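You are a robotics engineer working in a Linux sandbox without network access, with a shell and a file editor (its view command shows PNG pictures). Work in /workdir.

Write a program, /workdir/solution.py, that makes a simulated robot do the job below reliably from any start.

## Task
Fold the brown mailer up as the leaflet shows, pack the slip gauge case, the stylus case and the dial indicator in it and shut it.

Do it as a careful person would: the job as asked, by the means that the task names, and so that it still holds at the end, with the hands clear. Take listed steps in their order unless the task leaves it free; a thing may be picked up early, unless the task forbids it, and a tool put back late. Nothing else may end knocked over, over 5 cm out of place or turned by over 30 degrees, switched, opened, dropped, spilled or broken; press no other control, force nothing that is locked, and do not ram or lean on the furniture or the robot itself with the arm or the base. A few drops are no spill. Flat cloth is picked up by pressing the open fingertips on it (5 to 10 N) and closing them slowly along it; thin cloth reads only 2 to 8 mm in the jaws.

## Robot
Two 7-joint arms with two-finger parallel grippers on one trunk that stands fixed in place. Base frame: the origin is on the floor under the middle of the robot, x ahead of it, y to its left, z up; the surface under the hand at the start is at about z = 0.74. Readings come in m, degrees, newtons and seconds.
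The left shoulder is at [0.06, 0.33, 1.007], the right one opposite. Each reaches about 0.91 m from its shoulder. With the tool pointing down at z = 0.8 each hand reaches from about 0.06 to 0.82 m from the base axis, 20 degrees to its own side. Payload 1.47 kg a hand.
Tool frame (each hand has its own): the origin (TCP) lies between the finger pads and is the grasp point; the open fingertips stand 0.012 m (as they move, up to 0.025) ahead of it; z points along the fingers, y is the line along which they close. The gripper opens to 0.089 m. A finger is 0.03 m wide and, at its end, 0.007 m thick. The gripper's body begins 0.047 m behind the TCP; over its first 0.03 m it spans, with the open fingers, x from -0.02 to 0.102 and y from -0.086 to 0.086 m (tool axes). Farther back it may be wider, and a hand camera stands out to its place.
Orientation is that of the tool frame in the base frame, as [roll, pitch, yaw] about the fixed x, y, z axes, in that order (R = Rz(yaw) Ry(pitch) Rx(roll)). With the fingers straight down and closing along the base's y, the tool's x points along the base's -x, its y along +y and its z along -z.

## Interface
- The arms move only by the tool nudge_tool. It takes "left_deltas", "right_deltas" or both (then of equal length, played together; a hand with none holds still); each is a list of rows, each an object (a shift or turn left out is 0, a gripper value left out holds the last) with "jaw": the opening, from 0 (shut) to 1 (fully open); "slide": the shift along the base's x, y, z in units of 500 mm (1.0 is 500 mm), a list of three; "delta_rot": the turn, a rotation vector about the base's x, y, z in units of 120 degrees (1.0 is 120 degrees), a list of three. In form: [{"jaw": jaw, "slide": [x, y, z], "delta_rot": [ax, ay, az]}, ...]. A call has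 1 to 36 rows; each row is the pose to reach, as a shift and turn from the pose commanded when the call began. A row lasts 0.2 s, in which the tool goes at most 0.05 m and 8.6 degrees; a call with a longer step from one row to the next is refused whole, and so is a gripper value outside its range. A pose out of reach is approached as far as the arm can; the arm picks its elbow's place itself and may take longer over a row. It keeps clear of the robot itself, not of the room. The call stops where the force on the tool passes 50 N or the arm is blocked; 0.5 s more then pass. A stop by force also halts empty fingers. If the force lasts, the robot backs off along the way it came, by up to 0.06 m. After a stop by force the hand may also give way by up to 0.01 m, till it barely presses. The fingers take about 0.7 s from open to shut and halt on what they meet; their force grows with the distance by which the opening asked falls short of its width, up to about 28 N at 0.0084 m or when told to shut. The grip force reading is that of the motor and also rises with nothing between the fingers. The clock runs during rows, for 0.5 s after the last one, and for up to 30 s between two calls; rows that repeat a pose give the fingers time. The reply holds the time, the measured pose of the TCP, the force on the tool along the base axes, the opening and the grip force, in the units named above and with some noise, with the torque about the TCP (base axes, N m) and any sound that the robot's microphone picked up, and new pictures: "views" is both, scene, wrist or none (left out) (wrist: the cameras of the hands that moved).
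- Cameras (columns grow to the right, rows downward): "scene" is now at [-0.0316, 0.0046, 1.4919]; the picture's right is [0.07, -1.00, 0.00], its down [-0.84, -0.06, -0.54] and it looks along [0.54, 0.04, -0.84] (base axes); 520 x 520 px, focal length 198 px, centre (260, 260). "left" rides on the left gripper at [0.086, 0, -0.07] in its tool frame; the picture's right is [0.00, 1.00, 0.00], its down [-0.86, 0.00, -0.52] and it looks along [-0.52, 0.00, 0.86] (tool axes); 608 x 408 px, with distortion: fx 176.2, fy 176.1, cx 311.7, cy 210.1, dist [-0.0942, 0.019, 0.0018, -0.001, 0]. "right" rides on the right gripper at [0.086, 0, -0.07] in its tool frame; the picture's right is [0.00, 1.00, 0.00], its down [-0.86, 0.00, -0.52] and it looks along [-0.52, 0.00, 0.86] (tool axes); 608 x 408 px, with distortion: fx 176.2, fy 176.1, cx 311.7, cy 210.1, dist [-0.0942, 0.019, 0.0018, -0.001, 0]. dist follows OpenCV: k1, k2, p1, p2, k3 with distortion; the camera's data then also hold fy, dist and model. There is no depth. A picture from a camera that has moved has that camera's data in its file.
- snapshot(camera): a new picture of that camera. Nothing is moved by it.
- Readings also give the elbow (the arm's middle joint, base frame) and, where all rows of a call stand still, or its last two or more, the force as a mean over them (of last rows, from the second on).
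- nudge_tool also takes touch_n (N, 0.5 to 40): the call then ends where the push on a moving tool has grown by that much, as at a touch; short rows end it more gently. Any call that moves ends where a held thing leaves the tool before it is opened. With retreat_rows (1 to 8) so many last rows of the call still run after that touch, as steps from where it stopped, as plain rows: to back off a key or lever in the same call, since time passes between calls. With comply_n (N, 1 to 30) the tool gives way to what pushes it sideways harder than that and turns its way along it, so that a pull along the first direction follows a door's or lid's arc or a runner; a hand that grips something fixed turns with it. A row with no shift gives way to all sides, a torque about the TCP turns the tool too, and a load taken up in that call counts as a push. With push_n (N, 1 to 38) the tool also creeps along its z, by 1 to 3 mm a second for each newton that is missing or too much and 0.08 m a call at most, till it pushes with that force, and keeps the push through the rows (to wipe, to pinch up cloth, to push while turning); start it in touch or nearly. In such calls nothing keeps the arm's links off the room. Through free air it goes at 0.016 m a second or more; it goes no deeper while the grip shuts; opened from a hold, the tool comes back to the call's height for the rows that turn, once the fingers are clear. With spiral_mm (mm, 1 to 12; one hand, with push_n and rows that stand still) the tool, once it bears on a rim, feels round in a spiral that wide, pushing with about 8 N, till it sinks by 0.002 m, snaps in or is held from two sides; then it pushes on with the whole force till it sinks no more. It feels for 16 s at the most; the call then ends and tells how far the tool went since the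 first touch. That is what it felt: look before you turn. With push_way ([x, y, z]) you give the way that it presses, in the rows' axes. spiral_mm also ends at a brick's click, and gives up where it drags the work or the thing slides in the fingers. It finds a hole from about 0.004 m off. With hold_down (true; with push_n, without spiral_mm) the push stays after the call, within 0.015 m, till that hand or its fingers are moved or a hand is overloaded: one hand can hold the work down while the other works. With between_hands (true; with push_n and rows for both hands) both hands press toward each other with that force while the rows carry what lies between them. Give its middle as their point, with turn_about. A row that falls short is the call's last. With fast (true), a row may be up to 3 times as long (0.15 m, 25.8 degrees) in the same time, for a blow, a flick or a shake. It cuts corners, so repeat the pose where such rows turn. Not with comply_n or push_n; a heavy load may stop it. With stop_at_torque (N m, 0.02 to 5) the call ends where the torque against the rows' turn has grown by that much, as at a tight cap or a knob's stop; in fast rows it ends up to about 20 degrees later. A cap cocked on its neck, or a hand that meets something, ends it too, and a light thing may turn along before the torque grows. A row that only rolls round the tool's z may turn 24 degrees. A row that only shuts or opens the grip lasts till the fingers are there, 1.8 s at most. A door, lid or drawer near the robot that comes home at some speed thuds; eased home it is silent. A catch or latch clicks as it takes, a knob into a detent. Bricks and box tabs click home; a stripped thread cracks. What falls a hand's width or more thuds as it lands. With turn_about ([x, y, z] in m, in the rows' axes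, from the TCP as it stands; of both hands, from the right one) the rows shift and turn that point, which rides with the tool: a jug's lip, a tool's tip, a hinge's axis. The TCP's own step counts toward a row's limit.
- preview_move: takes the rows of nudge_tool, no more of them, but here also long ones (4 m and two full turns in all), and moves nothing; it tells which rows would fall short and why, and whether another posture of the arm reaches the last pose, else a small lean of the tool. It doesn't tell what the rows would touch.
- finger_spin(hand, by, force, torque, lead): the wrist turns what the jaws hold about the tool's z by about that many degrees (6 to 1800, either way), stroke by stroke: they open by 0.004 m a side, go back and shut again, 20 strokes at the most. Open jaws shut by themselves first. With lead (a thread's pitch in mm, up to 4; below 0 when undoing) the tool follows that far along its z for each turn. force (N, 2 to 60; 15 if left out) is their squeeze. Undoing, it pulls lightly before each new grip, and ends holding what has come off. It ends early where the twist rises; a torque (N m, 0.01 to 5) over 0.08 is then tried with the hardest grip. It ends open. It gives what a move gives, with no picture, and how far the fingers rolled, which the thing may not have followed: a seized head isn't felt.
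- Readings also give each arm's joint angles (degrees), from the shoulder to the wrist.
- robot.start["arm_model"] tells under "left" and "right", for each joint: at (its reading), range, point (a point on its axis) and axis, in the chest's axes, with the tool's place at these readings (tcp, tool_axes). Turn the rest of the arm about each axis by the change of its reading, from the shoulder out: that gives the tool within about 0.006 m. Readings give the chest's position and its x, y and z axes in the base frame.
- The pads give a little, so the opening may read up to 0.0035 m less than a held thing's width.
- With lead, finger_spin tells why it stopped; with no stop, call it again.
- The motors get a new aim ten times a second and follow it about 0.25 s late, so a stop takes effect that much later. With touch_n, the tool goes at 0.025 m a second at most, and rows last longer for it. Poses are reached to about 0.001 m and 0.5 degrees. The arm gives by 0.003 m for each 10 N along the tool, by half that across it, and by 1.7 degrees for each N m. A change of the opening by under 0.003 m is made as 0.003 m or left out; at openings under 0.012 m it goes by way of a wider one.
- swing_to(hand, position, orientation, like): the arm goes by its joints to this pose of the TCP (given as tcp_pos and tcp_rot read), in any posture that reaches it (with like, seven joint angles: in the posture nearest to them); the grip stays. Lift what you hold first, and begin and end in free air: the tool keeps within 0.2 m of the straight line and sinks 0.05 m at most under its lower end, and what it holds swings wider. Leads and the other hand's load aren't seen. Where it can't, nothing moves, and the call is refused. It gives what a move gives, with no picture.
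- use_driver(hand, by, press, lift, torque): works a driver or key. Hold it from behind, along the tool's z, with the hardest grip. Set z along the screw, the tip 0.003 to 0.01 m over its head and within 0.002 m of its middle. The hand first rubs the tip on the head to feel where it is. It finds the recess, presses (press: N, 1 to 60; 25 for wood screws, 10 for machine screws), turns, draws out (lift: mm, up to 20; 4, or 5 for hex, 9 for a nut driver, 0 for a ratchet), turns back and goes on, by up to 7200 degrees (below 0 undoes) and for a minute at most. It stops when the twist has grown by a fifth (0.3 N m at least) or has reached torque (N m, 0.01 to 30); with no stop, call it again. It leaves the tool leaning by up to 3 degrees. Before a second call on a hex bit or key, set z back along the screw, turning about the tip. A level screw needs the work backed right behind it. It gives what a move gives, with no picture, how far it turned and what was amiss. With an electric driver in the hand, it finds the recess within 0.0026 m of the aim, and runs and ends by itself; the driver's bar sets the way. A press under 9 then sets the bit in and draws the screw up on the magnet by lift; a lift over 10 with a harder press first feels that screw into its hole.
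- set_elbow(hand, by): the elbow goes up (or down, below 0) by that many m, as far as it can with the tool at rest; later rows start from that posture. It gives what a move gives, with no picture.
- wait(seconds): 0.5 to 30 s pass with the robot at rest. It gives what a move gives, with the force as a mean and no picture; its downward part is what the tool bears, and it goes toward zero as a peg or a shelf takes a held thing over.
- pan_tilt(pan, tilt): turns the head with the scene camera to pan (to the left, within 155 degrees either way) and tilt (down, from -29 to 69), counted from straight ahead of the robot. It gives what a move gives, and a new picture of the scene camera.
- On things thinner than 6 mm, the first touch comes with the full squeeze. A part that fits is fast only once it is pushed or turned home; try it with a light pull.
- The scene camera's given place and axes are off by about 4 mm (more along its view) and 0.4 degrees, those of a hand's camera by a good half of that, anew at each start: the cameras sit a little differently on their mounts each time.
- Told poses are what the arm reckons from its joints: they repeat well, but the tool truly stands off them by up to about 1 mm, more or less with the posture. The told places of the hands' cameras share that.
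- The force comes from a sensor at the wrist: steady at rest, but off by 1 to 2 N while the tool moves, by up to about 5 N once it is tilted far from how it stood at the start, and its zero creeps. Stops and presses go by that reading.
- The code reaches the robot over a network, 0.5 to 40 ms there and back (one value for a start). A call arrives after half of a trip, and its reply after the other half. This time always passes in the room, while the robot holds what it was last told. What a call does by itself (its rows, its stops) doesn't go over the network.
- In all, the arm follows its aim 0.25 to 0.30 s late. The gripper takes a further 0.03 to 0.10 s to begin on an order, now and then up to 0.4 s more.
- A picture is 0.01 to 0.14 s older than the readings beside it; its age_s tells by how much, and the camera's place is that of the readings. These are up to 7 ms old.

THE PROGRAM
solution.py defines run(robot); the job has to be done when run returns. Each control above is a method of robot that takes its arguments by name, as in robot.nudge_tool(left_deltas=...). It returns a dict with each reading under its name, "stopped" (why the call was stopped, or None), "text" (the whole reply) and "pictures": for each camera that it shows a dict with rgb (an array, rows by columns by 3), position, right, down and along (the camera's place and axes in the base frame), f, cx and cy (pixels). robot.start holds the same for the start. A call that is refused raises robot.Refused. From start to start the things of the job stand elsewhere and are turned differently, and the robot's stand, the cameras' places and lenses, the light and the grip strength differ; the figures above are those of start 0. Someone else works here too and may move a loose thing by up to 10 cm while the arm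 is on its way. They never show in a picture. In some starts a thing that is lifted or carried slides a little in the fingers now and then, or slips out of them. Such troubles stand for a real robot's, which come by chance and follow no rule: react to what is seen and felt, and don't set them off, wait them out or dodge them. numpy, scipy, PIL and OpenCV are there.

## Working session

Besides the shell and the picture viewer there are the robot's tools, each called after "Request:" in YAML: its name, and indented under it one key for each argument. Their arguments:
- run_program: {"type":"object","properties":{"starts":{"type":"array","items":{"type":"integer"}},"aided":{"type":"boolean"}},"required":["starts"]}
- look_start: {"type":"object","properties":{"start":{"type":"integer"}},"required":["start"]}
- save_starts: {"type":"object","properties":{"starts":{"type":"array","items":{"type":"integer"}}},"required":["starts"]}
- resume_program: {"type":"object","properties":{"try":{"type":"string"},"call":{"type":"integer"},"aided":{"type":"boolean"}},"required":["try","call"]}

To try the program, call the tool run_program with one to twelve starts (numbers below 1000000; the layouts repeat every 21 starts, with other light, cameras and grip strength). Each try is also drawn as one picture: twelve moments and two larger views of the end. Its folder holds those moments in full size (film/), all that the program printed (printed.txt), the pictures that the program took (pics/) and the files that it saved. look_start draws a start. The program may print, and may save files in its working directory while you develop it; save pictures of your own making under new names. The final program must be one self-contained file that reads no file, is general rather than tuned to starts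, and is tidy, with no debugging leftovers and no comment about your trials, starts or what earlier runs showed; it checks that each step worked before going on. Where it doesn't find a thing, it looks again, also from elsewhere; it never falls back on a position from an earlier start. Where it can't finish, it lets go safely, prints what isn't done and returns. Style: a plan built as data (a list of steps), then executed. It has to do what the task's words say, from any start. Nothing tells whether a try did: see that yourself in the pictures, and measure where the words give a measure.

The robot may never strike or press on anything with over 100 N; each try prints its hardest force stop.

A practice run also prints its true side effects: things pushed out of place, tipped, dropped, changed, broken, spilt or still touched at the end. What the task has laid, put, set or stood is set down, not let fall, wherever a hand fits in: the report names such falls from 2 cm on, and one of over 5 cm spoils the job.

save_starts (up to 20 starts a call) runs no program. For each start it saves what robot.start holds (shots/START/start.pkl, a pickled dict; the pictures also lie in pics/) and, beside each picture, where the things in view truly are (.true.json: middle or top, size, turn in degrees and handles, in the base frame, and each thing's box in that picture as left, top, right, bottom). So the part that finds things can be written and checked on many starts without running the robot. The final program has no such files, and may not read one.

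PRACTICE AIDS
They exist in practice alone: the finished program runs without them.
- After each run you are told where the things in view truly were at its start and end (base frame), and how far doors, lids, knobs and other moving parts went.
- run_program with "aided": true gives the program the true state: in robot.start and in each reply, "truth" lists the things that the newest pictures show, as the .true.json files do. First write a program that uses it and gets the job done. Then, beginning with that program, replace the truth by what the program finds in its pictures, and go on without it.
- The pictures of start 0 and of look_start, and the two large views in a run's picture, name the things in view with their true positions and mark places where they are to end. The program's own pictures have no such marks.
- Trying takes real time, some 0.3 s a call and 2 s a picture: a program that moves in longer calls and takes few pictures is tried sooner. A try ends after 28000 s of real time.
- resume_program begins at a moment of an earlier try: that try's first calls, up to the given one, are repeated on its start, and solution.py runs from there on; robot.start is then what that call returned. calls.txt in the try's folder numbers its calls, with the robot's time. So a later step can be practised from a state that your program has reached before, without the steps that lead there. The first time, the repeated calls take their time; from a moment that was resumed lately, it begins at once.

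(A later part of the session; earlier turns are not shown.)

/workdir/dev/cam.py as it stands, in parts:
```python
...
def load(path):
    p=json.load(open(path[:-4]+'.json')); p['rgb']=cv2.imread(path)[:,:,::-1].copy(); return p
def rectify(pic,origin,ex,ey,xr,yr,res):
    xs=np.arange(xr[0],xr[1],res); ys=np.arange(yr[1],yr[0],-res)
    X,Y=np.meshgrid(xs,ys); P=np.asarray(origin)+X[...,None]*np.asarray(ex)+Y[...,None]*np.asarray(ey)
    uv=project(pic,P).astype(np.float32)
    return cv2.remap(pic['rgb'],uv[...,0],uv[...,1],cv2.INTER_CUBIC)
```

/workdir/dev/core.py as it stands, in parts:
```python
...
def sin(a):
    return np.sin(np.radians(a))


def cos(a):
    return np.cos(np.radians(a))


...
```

Request:
run_program:
  starts: [0,1,6,17]
  aided: true

```text
start 0: the program ran to its end; ended at 14 s after 9 calls; force stops 0; side effects: none; picture: runs/038_start0/film.png
truly, at the start (base frame, m): brown mailer middle [0.456, -0.012, 0.741], turned -80.0 degrees; slip gauge case middle [0.395, -0.264, 0.749], turned -12.0 degrees; brown mailer inside top [0.46, -0.012, 0.743], turned -80.0 degrees; stylus case middle [0.587, -0.245, 0.748], turned 27.0 degrees; dial indicator middle [0.487, 0.352, 0.748], turned 144.0 degrees; brown mailer left wall top middle [0.426, 0.152, 0.741], turned to 0.0 degrees (shut 90.0, open 0.0); brown mailer left inner wall middle [0.42, 0.187, 0.741], turned to 0.0 degrees (shut 90.0, open 0.0); brown mailer left outer wall middle [0.432, 0.117, 0.741], turned to 0.0 degrees (shut 90.0, open 0.0); brown mailer left back ear middle [0.525, 0.125, 0.741], turned to 0.0 degrees (shut 90.0, open 0.0); brown mailer right front ear middle [0.386, -0.149, 0.741], turned to -0.0 degrees (shut 90.0, open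 0.0); brown mailer left front ear middle [0.343, 0.092, 0.741], turned to -0.0 degrees (shut 90.0, open 0.0); brown mailer right inner wall middle [0.492, -0.211, 0.741], turned to 0.0 degrees (shut 90.0, open 0.0); brown mailer right wall top middle [0.485, -0.176, 0.741], turned to 0.0 degrees (shut 90.0, open 0.0); brown mailer right outer wall middle [0.479, -0.141, 0.741], turned to 0.0 degrees (shut 90.0, open 0.0); brown mailer left lid wing middle [0.62, 0.131, 0.741], turned to 0.0 degrees (shut 90.0, open 0.0); brown mailer back wall middle [0.548, 0.005, 0.741], turned to -0.0 degrees (shut 90.0, open 0.0)
truly, at the end (base frame, m): brown mailer middle [0.456, -0.012, 0.741], turned -80.0 degrees; slip gauge case middle [0.395, -0.264, 0.749], turned -12.0 degrees; brown mailer inside top [0.46, -0.012, 0.743], turned -80.0 degrees; stylus case middle [0.587, -0.245, 0.748], turned 27.0 degrees; dial indicator middle [0.487, 0.352, 0.748], turned 144.0 degrees; brown mailer right inner wall middle [0.492, -0.211, 0.741], turned to 0.0 degrees (shut 90.0, open 0.0); brown mailer right wall top middle [0.485, -0.176, 0.741], turned to 0.0 degrees (shut 90.0, open 0.0); brown mailer right back ear middle [0.569, -0.116, 0.741], turned to 0.0 degrees (shut 90.0, open 0.0); brown mailer right outer wall middle [0.479, -0.141, 0.741], turned to 0.0 degrees (shut 90.0, open 0.0); brown mailer right lid wing middle [0.66, -0.088, 0.741], turned to 0.0 degrees (shut 90.0, open 0.0); brown mailer left inner wall middle [0.42, 0.187, 0.741], turned to 0.0 degrees (shut 90.0, open 0.0); brown mailer left wall top middle [0.426, 0.152, 0.741], turned to 0.0 degrees (shut 90.0, open 0.0); brown mailer left back ear middle [0.525, 0.125, 0.741], turned to 0.0 degrees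 (shut 90.0, open 0.0); brown mailer right front ear middle [0.386, -0.149, 0.741], turned to -0.0 degrees (shut 90.0, open 0.0); brown mailer left outer wall middle [0.432, 0.117, 0.741], turned to 0.0 degrees (shut 90.0, open 0.0); brown mailer left lid wing middle [0.62, 0.131, 0.741], turned to 0.0 degrees (shut 90.0, open 0.0)
truly, parts that move: brown mailer left wall top turns from 90 (shut) to 0 (open) degrees: 0 at the start, 0 to 0 on the way, 0 at the end; brown mailer left inner wall turns from 90 (shut) to 0 (open) degrees: 0 at the start, 0 to 0 on the way, 0 at the end; brown mailer left outer wall turns from 90 (shut) to 0 (open) degrees: 0 at the start, 0 to 0 on the way, 0 at the end; brown mailer left back ear turns from 90 (shut) to 0 (open) degrees: 0 at the start, 0 to 0 on the way, 0 at the end; brown mailer right front ear turns from 90 (shut) to 0 (open) degrees: -0 at the start, -0 to -0 on the way, -0 at the end; brown mailer left front ear turns from 90 (shut) to 0 (open) degrees: -0 at the start, -0 to -0 on the way, -0 at the end; brown mailer right inner wall turns from 90 (shut) to 0 (open) degrees: 0 at the start, 0 to 0 on the way, 0 at the end; brown mailer right wall top turns from 90 (shut) to 0 (open) degrees: 0 at the start, 0 to 0 on the way, 0 at the end

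start 1: the program ran to its end; ended at 13 s after 9 calls; force stops 0; side effects: none; picture: runs/038_start1/film.png
truly, at the start (base frame, m): brown mailer middle [0.583, -0.014, 0.741], turned -20.0 degrees; slip gauge case middle [0.483, -0.229, 0.749], turned 106.0 degrees; brown mailer inside top [0.585, -0.01, 0.743], turned -20.0 degrees; stylus case middle [0.623, -0.306, 0.748], turned 90.0 degrees; dial indicator middle [0.478, 0.34, 0.748], turned -24.0 degrees; brown mailer left back ear middle [0.5, 0.115, 0.741], turned to 0.0 degrees (shut 90.0, open 0.0); brown mailer left inner wall middle [0.393, 0.055, 0.741], turned to 0.0 degrees (shut 90.0, open 0.0); brown mailer left wall top middle [0.427, 0.043, 0.741], turned to 0.0 degrees (shut 90.0, open 0.0); brown mailer left outer wall middle [0.46, 0.031, 0.741], turned to 0.0 degrees (shut 90.0, open 0.0); brown mailer left lid wing middle [0.543, 0.2, 0.741], turned to 0.0 degrees (shut 90.0, open 0.0); brown mailer left front ear middle [0.437, -0.059, 0.741], turned to -0.0 degrees (shut 90.0, open 0.0); brown mailer front wall middle [0.552, -0.102, 0.741], turned to 0.0 degrees (shut 90.0, open 0.0); brown mailer back wall middle [0.616, 0.075, 0.741], turned to -0.0 degrees (shut 90.0, open 0.0); brown mailer lid middle [0.647, 0.162, 0.741], turned to -0.0 degrees (shut 90.0, open 0.0); brown mailer tuck flap middle [0.677, 0.245, 0.741], turned to -0.0 degrees (shut 90.0, open 0.0); brown mailer right front ear middle [0.667, -0.142, 0.741], turned to -0.0 degrees (shut 90.0, open 0.0)
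truly, at the end (base frame, m): brown mailer middle [0.583, -0.014, 0.741], turned -20.0 degrees; slip gauge case middle [0.483, -0.229, 0.749], turned 106.0 degrees; brown mailer inside top [0.585, -0.01, 0.743], turned -20.0 degrees; stylus case middle [0.623, -0.306, 0.748], turned 90.0 degrees; dial indicator middle [0.478, 0.34, 0.748], turned -24.0 degrees; brown mailer left lid wing middle [0.543, 0.2, 0.741], turned to 0.0 degrees (shut 90.0, open 0.0); brown mailer right front ear middle [0.667, -0.142, 0.741], turned to -0.0 degrees (shut 90.0, open 0.0); brown mailer tuck flap middle [0.677, 0.245, 0.741], turned to -0.0 degrees (shut 90.0, open 0.0); brown mailer front wall middle [0.552, -0.102, 0.741], turned to 0.0 degrees (shut 90.0, open 0.0); brown mailer left back ear middle [0.5, 0.115, 0.741], turned to 0.0 degrees (shut 90.0, open 0.0); brown mailer lid middle [0.647, 0.162, 0.741], turned to -0.0 degrees (shut 90.0, open 0.0); brown mailer right outer wall middle [0.707, -0.058, 0.741], turned to 0.0 degrees (shut 90.0, open 0.0); brown mailer right wall top middle [0.74, -0.07, 0.741], turned to 0.0 degrees (shut 90.0, open 0.0); brown mailer right inner wall middle [0.774, -0.082, 0.741], turned to 0.0 degrees (shut 90.0, open 0.0); brown mailer back wall middle [0.616, 0.075, 0.741], turned to -0.0 degrees (shut 90.0, open 0.0); brown mailer left inner wall middle [0.393, 0.055, 0.741], turned to 0.0 degrees (shut 90.0, open 0.0)
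truly, parts that move: brown mailer left back ear turns from 90 (shut) to 0 (open) degrees: 0 at the start, 0 to 0 on the way, 0 at the end; brown mailer left inner wall turns from 90 (shut) to 0 (open) degrees: 0 at the start, 0 to 0 on the way, 0 at the end; brown mailer left wall top turns from 90 (shut) to 0 (open) degrees: 0 at the start, 0 to 0 on the way, 0 at the end; brown mailer left outer wall turns from 90 (shut) to 0 (open) degrees: 0 at the start, 0 to 0 on the way, 0 at the end; brown mailer left lid wing turns from 90 (shut) to 0 (open) degrees: 0 at the start, 0 to 0 on the way, 0 at the end; brown mailer left front ear turns from 90 (shut) to 0 (open) degrees: -0 at the start, -0 to -0 on the way, -0 at the end; brown mailer front wall turns from 90 (shut) to 0 (open) degrees: 0 at the start, 0 to 0 on the way, 0 at the end; brown mailer back wall turns from 90 (shut) to 0 (open) degrees: -0 at the start, -0 to -0 on the way, -0 at the end

start 6: the program ran to its end; ended at 14 s after 9 calls; force stops 0; side effects: none; picture: runs/038_start6/film.png
truly, at the start (base frame, m): brown mailer middle [0.475, -0.025, 0.741], turned -41.0 degrees; slip gauge case middle [0.553, -0.343, 0.749], turned 88.0 degrees; brown mailer inside top [0.478, -0.022, 0.743], turned -41.0 degrees; stylus case middle [0.404, -0.259, 0.748], turned 49.0 degrees; dial indicator middle [0.562, 0.285, 0.748], turned 18.0 degrees; brown mailer left back ear middle [0.443, 0.125, 0.741], turned to 0.0 degrees (shut 90.0, open 0.0); brown mailer left lid wing middle [0.513, 0.189, 0.741], turned to 0.0 degrees (shut 90.0, open 0.0); brown mailer left wall top middle [0.349, 0.084, 0.741], turned to 0.0 degrees (shut 90.0, open 0.0); brown mailer left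 outer wall middle [0.376, 0.06, 0.741], turned to 0.0 degrees (shut 90.0, open 0.0); brown mailer left inner wall middle [0.322, 0.107, 0.741], turned to 0.0 degrees (shut 90.0, open 0.0); brown mailer right front ear middle [0.507, -0.176, 0.741], turned to -0.0 degrees (shut 90.0, open 0.0); brown mailer back wall middle [0.537, 0.046, 0.741], turned to -0.0 degrees (shut 90.0, open 0.0); brown mailer front wall middle [0.414, -0.096, 0.741], turned to 0.0 degrees (shut 90.0, open 0.0); brown mailer lid middle [0.597, 0.116, 0.741], turned to -0.0 degrees (shut 90.0, open 0.0); brown mailer left front ear middle [0.322, -0.015, 0.741], turned to -0.0 degrees (shut 90.0, open 0.0); brown mailer tuck flap middle [0.655, 0.183, 0.741], turned to -0.0 degrees (shut 90.0, open 0.0)
truly, at the end (base frame, m): brown mailer middle [0.475, -0.025, 0.741], turned -41.0 degrees; slip gauge case middle [0.553, -0.343, 0.749], turned 88.0 degrees; brown mailer inside top [0.478, -0.022, 0.743], turned -41.0 degrees; stylus case middle [0.404, -0.259, 0.748], turned 49.0 degrees; dial indicator middle [0.562, 0.285, 0.748], turned 18.0 degrees; brown mailer left lid wing middle [0.513, 0.189, 0.741], turned to 0.0 degrees (shut 90.0, open 0.0); brown mailer right front ear middle [0.507, -0.176, 0.741], turned to -0.0 degrees (shut 90.0, open 0.0); brown mailer tuck flap middle [0.655, 0.183, 0.741], turned to -0.0 degrees (shut 90.0, open 0.0); brown mailer front wall middle [0.414, -0.096, 0.741], turned to 0.0 degrees (shut 90.0, open 0.0); brown mailer lid middle [0.597, 0.116, 0.741], turned to -0.0 degrees (shut 90.0, open 0.0); brown mailer left back ear middle [0.443, 0.125, 0.741], turned to 0.0 degrees (shut 90.0, open 0.0); brown mailer right outer wall middle [0.574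, -0.111, 0.741], turned to 0.0 degrees (shut 90.0, open 0.0); brown mailer right wall top middle [0.601, -0.135, 0.741], turned to 0.0 degrees (shut 90.0, open 0.0); brown mailer right inner wall middle [0.628, -0.158, 0.741], turned to 0.0 degrees (shut 90.0, open 0.0); brown mailer back wall middle [0.537, 0.046, 0.741], turned to -0.0 degrees (shut 90.0, open 0.0); brown mailer left front ear middle [0.322, -0.015, 0.741], turned to -0.0 degrees (shut 90.0, open 0.0)
truly, parts that move: brown mailer left back ear turns from 90 (shut) to 0 (open) degrees: 0 at the start, 0 to 0 on the way, 0 at the end; brown mailer left lid wing turns from 90 (shut) to 0 (open) degrees: 0 at the start, 0 to 0 on the way, 0 at the end; brown mailer left wall top turns from 90 (shut) to 0 (open) degrees: 0 at the start, 0 to 0 on the way, 0 at the end; brown mailer left outer wall turns from 90 (shut) to 0 (open) degrees: 0 at the start, 0 to 0 on the way, 0 at the end; brown mailer left inner wall turns from 90 (shut) to 0 (open) degrees: 0 at the start, 0 to 0 on the way, 0 at the end; brown mailer right front ear turns from 90 (shut) to 0 (open) degrees: -0 at the start, -0 to -0 on the way, -0 at the end; brown mailer back wall turns from 90 (shut) to 0 (open) degrees: -0 at the start, -0 to -0 on the way, -0 at the end; brown mailer front wall turns from 90 (shut) to 0 (open) degrees: 0 at the start, 0 to 0 on the way, 0 at the end

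start 17: the program ran to its end; ended at 15 s after 9 calls; force stops 0; side effects: none; picture: runs/038_start17/film.png
truly, at the start (base frame, m): brown mailer middle [0.558, -0.029, 0.741], turned -78.0 degrees; slip gauge case middle [0.476, -0.322, 0.749], turned 85.0 degrees; brown mailer inside top [0.562, -0.028, 0.743], turned -78.0 degrees; stylus case middle [0.712, -0.361, 0.748], turned -52.0 degrees; dial indicator middle [0.614, 0.32, 0.748], turned 42.0 degrees; brown mailer left front ear middle [0.442, 0.072, 0.741], turned to -0.0 degrees (shut 90.0, open 0.0); brown mailer left inner wall middle [0.516, 0.169, 0.741], turned to 0.0 degrees (shut 90.0, open 0.0); brown mailer left wall top middle [0.523, 0.135, 0.741], turned to 0.0 degrees (shut 90.0, open 0.0); brown mailer left outer wall middle [0.531, 0.1, 0.741], turned to 0.0 degrees (shut 90.0, open 0.0); brown mailer right front ear middle [0.493, -0.168, 0.741], turned to -0.0 degrees (shut 90.0, open 0.0); brown mailer left back ear middle [0.623, 0.111, 0.741], turned to 0.0 degrees (shut 90.0, open 0.0); brown mailer front wall middle [0.466, -0.048, 0.741], turned to 0.0 degrees (shut 90.0, open 0.0); brown mailer right outer wall middle [0.586, -0.157, 0.741], turned to 0.0 degrees (shut 90.0, open 0.0); brown mailer right wall top middle [0.593, -0.192, 0.741], turned to 0.0 degrees (shut 90.0, open 0.0); brown mailer right inner wall middle [0.6, -0.226, 0.741], turned to 0.0 degrees (shut 90.0, open 0.0); brown mailer back wall middle [0.65, -0.009, 0.741], turned to -0.0 degrees (shut 90.0, open 0.0)
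truly, at the end (base frame, m): brown mailer middle [0.558, -0.029, 0.741], turned -78.0 degrees; slip gauge case middle [0.476, -0.322, 0.749], turned 85.0 degrees; brown mailer inside top [0.562, -0.028, 0.743], turned -78.0 degrees; stylus case middle [0.712, -0.361, 0.748], turned -52.0 degrees; dial indicator middle [0.614, 0.32, 0.748], turned 42.0 degrees; brown mailer right inner wall middle [0.6, -0.226, 0.741], turned to 0.0 degrees (shut 90.0, open 0.0); brown mailer left inner wall middle [0.516, 0.169, 0.741], turned to 0.0 degrees (shut 90.0, open 0.0); brown mailer left back ear middle [0.623, 0.111, 0.741], turned to 0.0 degrees (shut 90.0, open 0.0); brown mailer left wall top middle [0.523, 0.135, 0.741], turned to 0.0 degrees (shut 90.0, open 0.0); brown mailer right wall top middle [0.593, -0.192, 0.741], turned to 0.0 degrees (shut 90.0, open 0.0); brown mailer left lid wing middle [0.718, 0.119, 0.741], turned to 0.0 degrees (shut 90.0, open 0.0); brown mailer right back ear middle [0.674, -0.129, 0.741], turned to 0.0 degrees (shut 90.0, open 0.0); brown mailer left outer wall middle [0.531, 0.1, 0.741], turned to 0.0 degrees (shut 90.0, open 0.0); brown mailer right outer wall middle [0.586, -0.157, 0.741], turned to 0.0 degrees (shut 90.0, open 0.0); leaflet middle [0.948, 0.388, 0.873], turned -85.0 degrees; brown mailer right lid wing middle [0.764, -0.098, 0.741], turned to 0.0 degrees (shut 90.0, open 0.0)
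truly, parts that move: brown mailer left front ear turns from 90 (shut) to 0 (open) degrees: -0 at the start, -0 to -0 on the way, -0 at the end; brown mailer left inner wall turns from 90 (shut) to 0 (open) degrees: 0 at the start, 0 to 0 on the way, 0 at the end; brown mailer left wall top turns from 90 (shut) to 0 (open) degrees: 0 at the start, 0 to 0 on the way, 0 at the end; brown mailer left outer wall turns from 90 (shut) to 0 (open) degrees: 0 at the start, 0 to 0 on the way, 0 at the end; brown mailer right front ear turns from 90 (shut) to 0 (open) degrees: -0 at the start, -0 to -0 on the way, -0 at the end; brown mailer left back ear turns from 90 (shut) to 0 (open) degrees: 0 at the start, 0 to 0 on the way, 0 at the end; brown mailer front wall turns from 90 (shut) to 0 (open) degrees: 0 at the start, 0 to 0 on the way, 0 at the end; brown mailer right outer wall turns from 90 (shut) to 0 (open) degrees: 0 at the start, 0 to 0 on the way, 0 at the end
```

```bash
cd /workdir; for d in $(ls -d runs/* | tail -4); do echo $d; stat -c '%y' $d/calls.txt; cat $(find $d -name log.txt); ls $d/pics | tr '\n' ' '; done
```

```text
runs/038_start0
1970-01-01 00:00:00.000000000 +0000
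13.7 18.303616762161255
000_left.json 000_left.png 000_right.json 000_right.png 000_scene.json 000_scene.png 001_right.json 001_right.png 002_right.json 002_right.png 004_right.json 004_right.png 006_right.json 006_right.png 008_left.json 008_left.png 009_left.json 009_left.png runs/038_start1
1970-01-01 00:00:00.000000000 +0000
13.3 18.266033411026
000_left.json 000_left.png 000_right.json 000_right.png 000_scene.json 000_scene.png 001_right.json 001_right.png 002_right.json 002_right.png 004_right.json 004_right.png 006_right.json 006_right.png 008_left.json 008_left.png 009_left.json 009_left.png runs/038_start17
1970-01-01 00:00:00.000000000 +0000
15.2 19.13510251045227
000_left.json 000_left.png 000_right.json 000_right.png 000_scene.json 000_scene.png 001_right.json 001_right.png 002_right.json 002_right.png 004_right.json 004_right.png 006_right.json 006_right.png 008_left.json 008_left.png 010_left.json 010_left.png runs/038_start6
1970-01-01 00:00:00.000000000 +0000
13.5 18.966711282730103
000_left.json 000_left.png 000_right.json 000_right.png 000_scene.json 000_scene.png 001_right.json 001_right.png 002_right.json 002_right.png 004_right.json 004_right.png 006_right.json 006_right.png 008_left.json 008_left.png 009_left.json 009_left.png 
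```

```bash
cd /workdir/dev; cat > t7.py <<'EOF'
from cam import *
import glob
rows=[]
for n in (0,1,6,17):
    row=[]
    th={}
    for c in ('scene','left','right'):
        for x in json.load(open(f'../shots/{n}/pics/000_{c}.true.json'))['things']: th[x['name']]=x
    fs=sorted(glob.glob(f'../runs/038_start{n}/pics/0*.png'))[3:]
    for f,name in zip(fs,['slip gauge case']*2+['stylus case']*2+['dial indicator']*2):
        t=th[name]; a=np.radians(t['yaw']); ex=np.array([np.cos(a),np.sin(a),0]); ey=np.array([-np.sin(a),np.cos(a),0])
        im=rectify(load(f),[*t['centre'][:2],t['foot_top_z'][1]],ex,ey,(-.065,.065),(-.065,.065),.0005)[:260,:260].copy()
        s=np.array(t['size'][:2])*1000
        cv2.rectangle(im,tuple((130-s).astype(int)),tuple((130+s).astype(int)),(255,0,255),1)
        row.append(im)
    rows.append(np.hstack(row))
cv2.imwrite('/tmp/a.png',np.vstack(rows)[:,:,::-1])
EOF
python3 t7.py; grep -o '"name": "leaflet[^}]*' ../shots/*/pics/*.true.json ../runs/038*/pics/* | head -3
```

```text
(no output)
```

View /tmp/a.png

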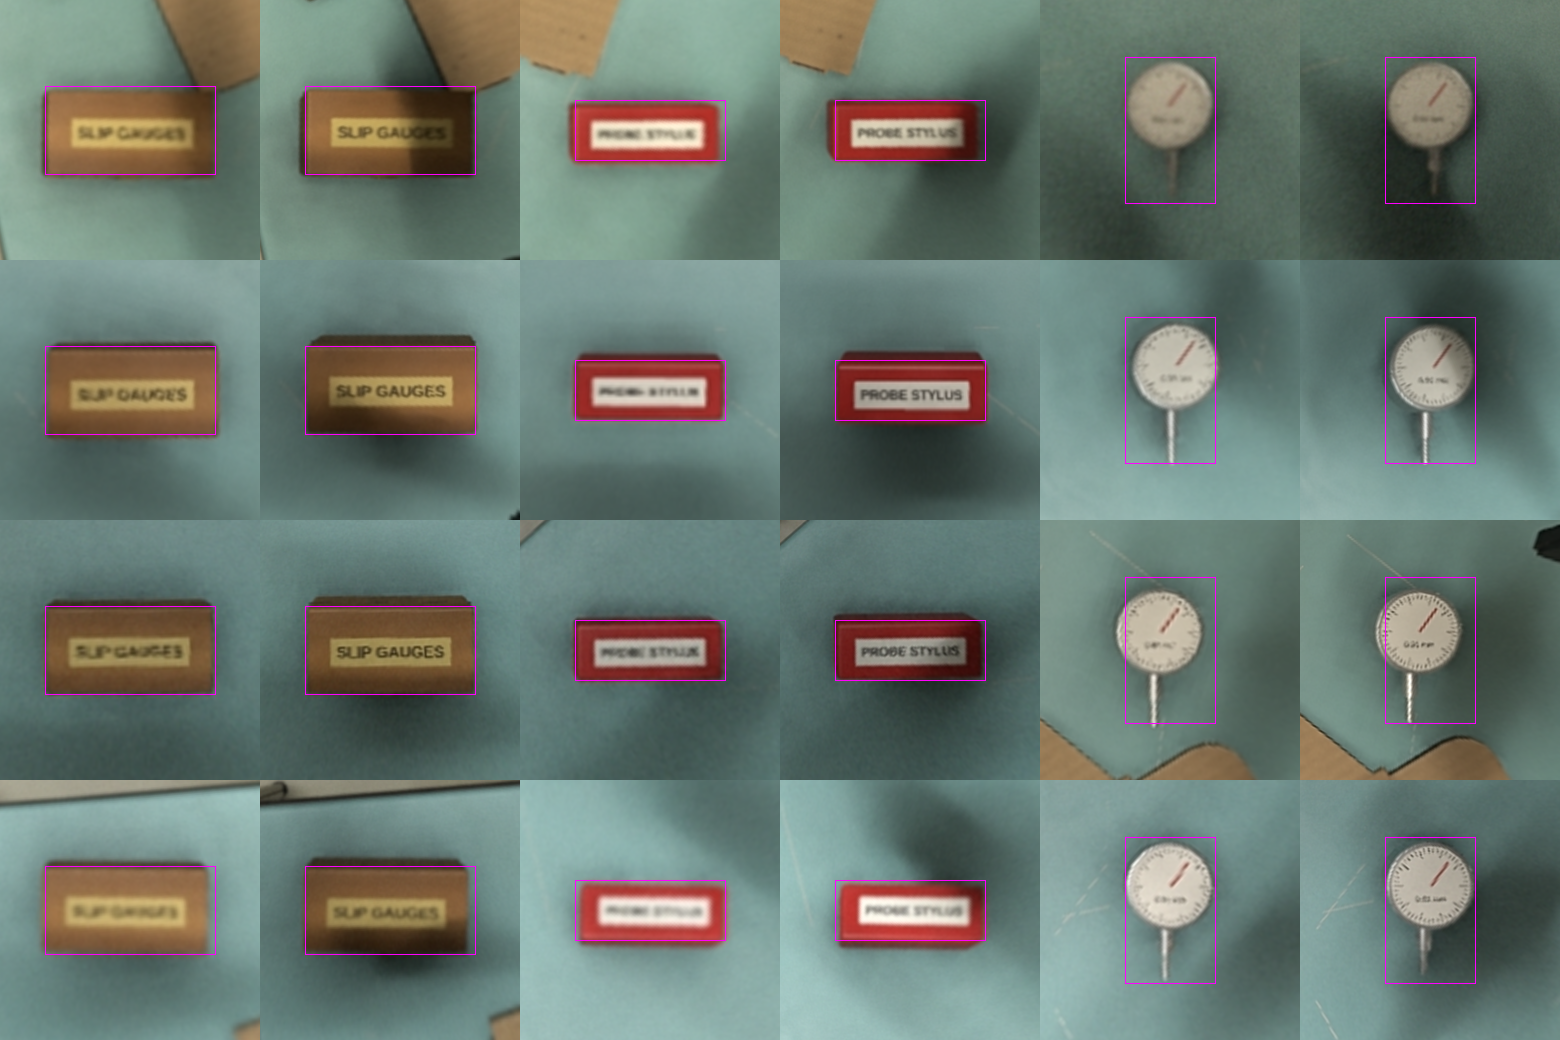

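```bash
cd /workdir; grep -l dragged runs/*/*/log.txt runs/*/log.txt 2>/dev/null; for f in $(grep -l dragged $(find runs -name log.txt)); do echo $f; head -8 $f | cut -c1-250; done; ls runs/016_start10 runs/016_start10/*/ | head -40; head -30 runs/016_start10/calls.txt | cut -c1-200
```

```text
runs/016_start10/log.txt
runs/016_start10/log.txt
touch t4 L(-134.6,-0.1,3.1) F(0.2,0.1,0.3) w0 R(135.4,-0.2,2.5) F(-0.0,0.1,0.1) w0 B(0,0,1) y-105 t0  
press t6 L(-134.6,0.6,3.0) F(-0.1,-4.2,9.4) w0 R(135.2,0.2,2.3) F(2.6,-2.9,10.0) w0 B(0,0,1) y-105 t0  
dragged t9 L(-135.0,-0.3,88.8) F(-0.1,0.2,-0.1) w0 q[44,8,-20,128,4,44,-153] R(135.1,-0.9,86.5) F(-0.1,-0.2,-0.1) w0 q[81,14,-58,128,17,45,-133] B(-13,24,2) y-97 t0  
ready t12 L(-29.7,-150.7,49.5) F(0.1,0.2,-0.1) w0 q[52,3,-10,142,1,35,-146] R(-15.3,42.9,49.9) F(-0.2,0.2,0.1) w0 q[55,52,-43,80,56,80,-58] B(0,0,2) y-97 t0  
hold t15 L(-29.8,-150.8,49.7) F(-0.1,0.2,-0.2) w0 R(-16.4,43.9,3.4) F(3.3,-5.2,20.0) w0 B(0,1,1) y-97 t0  
edge t18 L(-29.3,-144.9,0.2) F(-0.1,0.4,-0.3) w0 R(-16.4,44.0,3.3) F(4.0,-6.1,22.1) w0 B(0,1,1) y-97 t0  
push t19 L(-30.0,-137.4,0.1) F(-1.3,-11.1,8.0) w0 R(-16.5,47.1,3.6) F(1.6,-0.8,20.8) w0 B(-0,4,1) y-97 t0  
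arc t21 L(-31.8,-134.0,8.8) F(-2.1,-10.3,-1.3) w0 R(-16.5,49.4,3.7) F(0.5,2.8,20.7) w0 B(-2,6,1) y-98 t0 fw=7 
runs/016_start10:
calls.txt
film
film.png
log.txt
pics
printed.txt
solution.py

runs/016_start10/film/:
00_0s.png
01_6s.png
02_17s.png
03_22s.png
04_29s.png
05_41s.png
06_47s.png
07_58s.png
08_64s.png
09_74s.png
10_83s.png
11_84s.png

runs/016_start10/pics/:
000_left.json
000_left.png
000_right.json
000_right.png
000_scene.json
000_scene.png
007_left.json
007_left.png
007_right.json
007_right.png
031_left.json
031_left.png
058_right.json
058_right.png
058_scene.json
058_scene.png
1 2.2 s nudge_tool
2 3.2 s nudge_tool
3 4.5 s nudge_tool
4 5.7 s nudge_tool
5 7.5 s nudge_tool
6 8.7 s nudge_tool
7 11.5 s nudge_tool
8 12.5 s nudge_tool
9 14.0 s nudge_tool
10 15.2 s nudge_tool
11 16.6 s nudge_tool
12 17.7 s nudge_tool
13 19.3 s nudge_tool
14 20.7 s nudge_tool
15 22.0 s nudge_tool
16 23.4 s nudge_tool
17 24.8 s nudge_tool
18 26.2 s nudge_tool
19 29.2 s nudge_tool
20 31.2 s nudge_tool
21 32.3 s nudge_tool
22 35.5 s nudge_tool
23 38.7 s nudge_tool
24 39.9 s nudge_tool
25 41.0 s nudge_tool
26 42.0 s nudge_tool
27 42.9 s nudge_tool
28 44.5 s nudge_tool
29 45.7 s nudge_tool
30 46.9 s nudge_tool
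```

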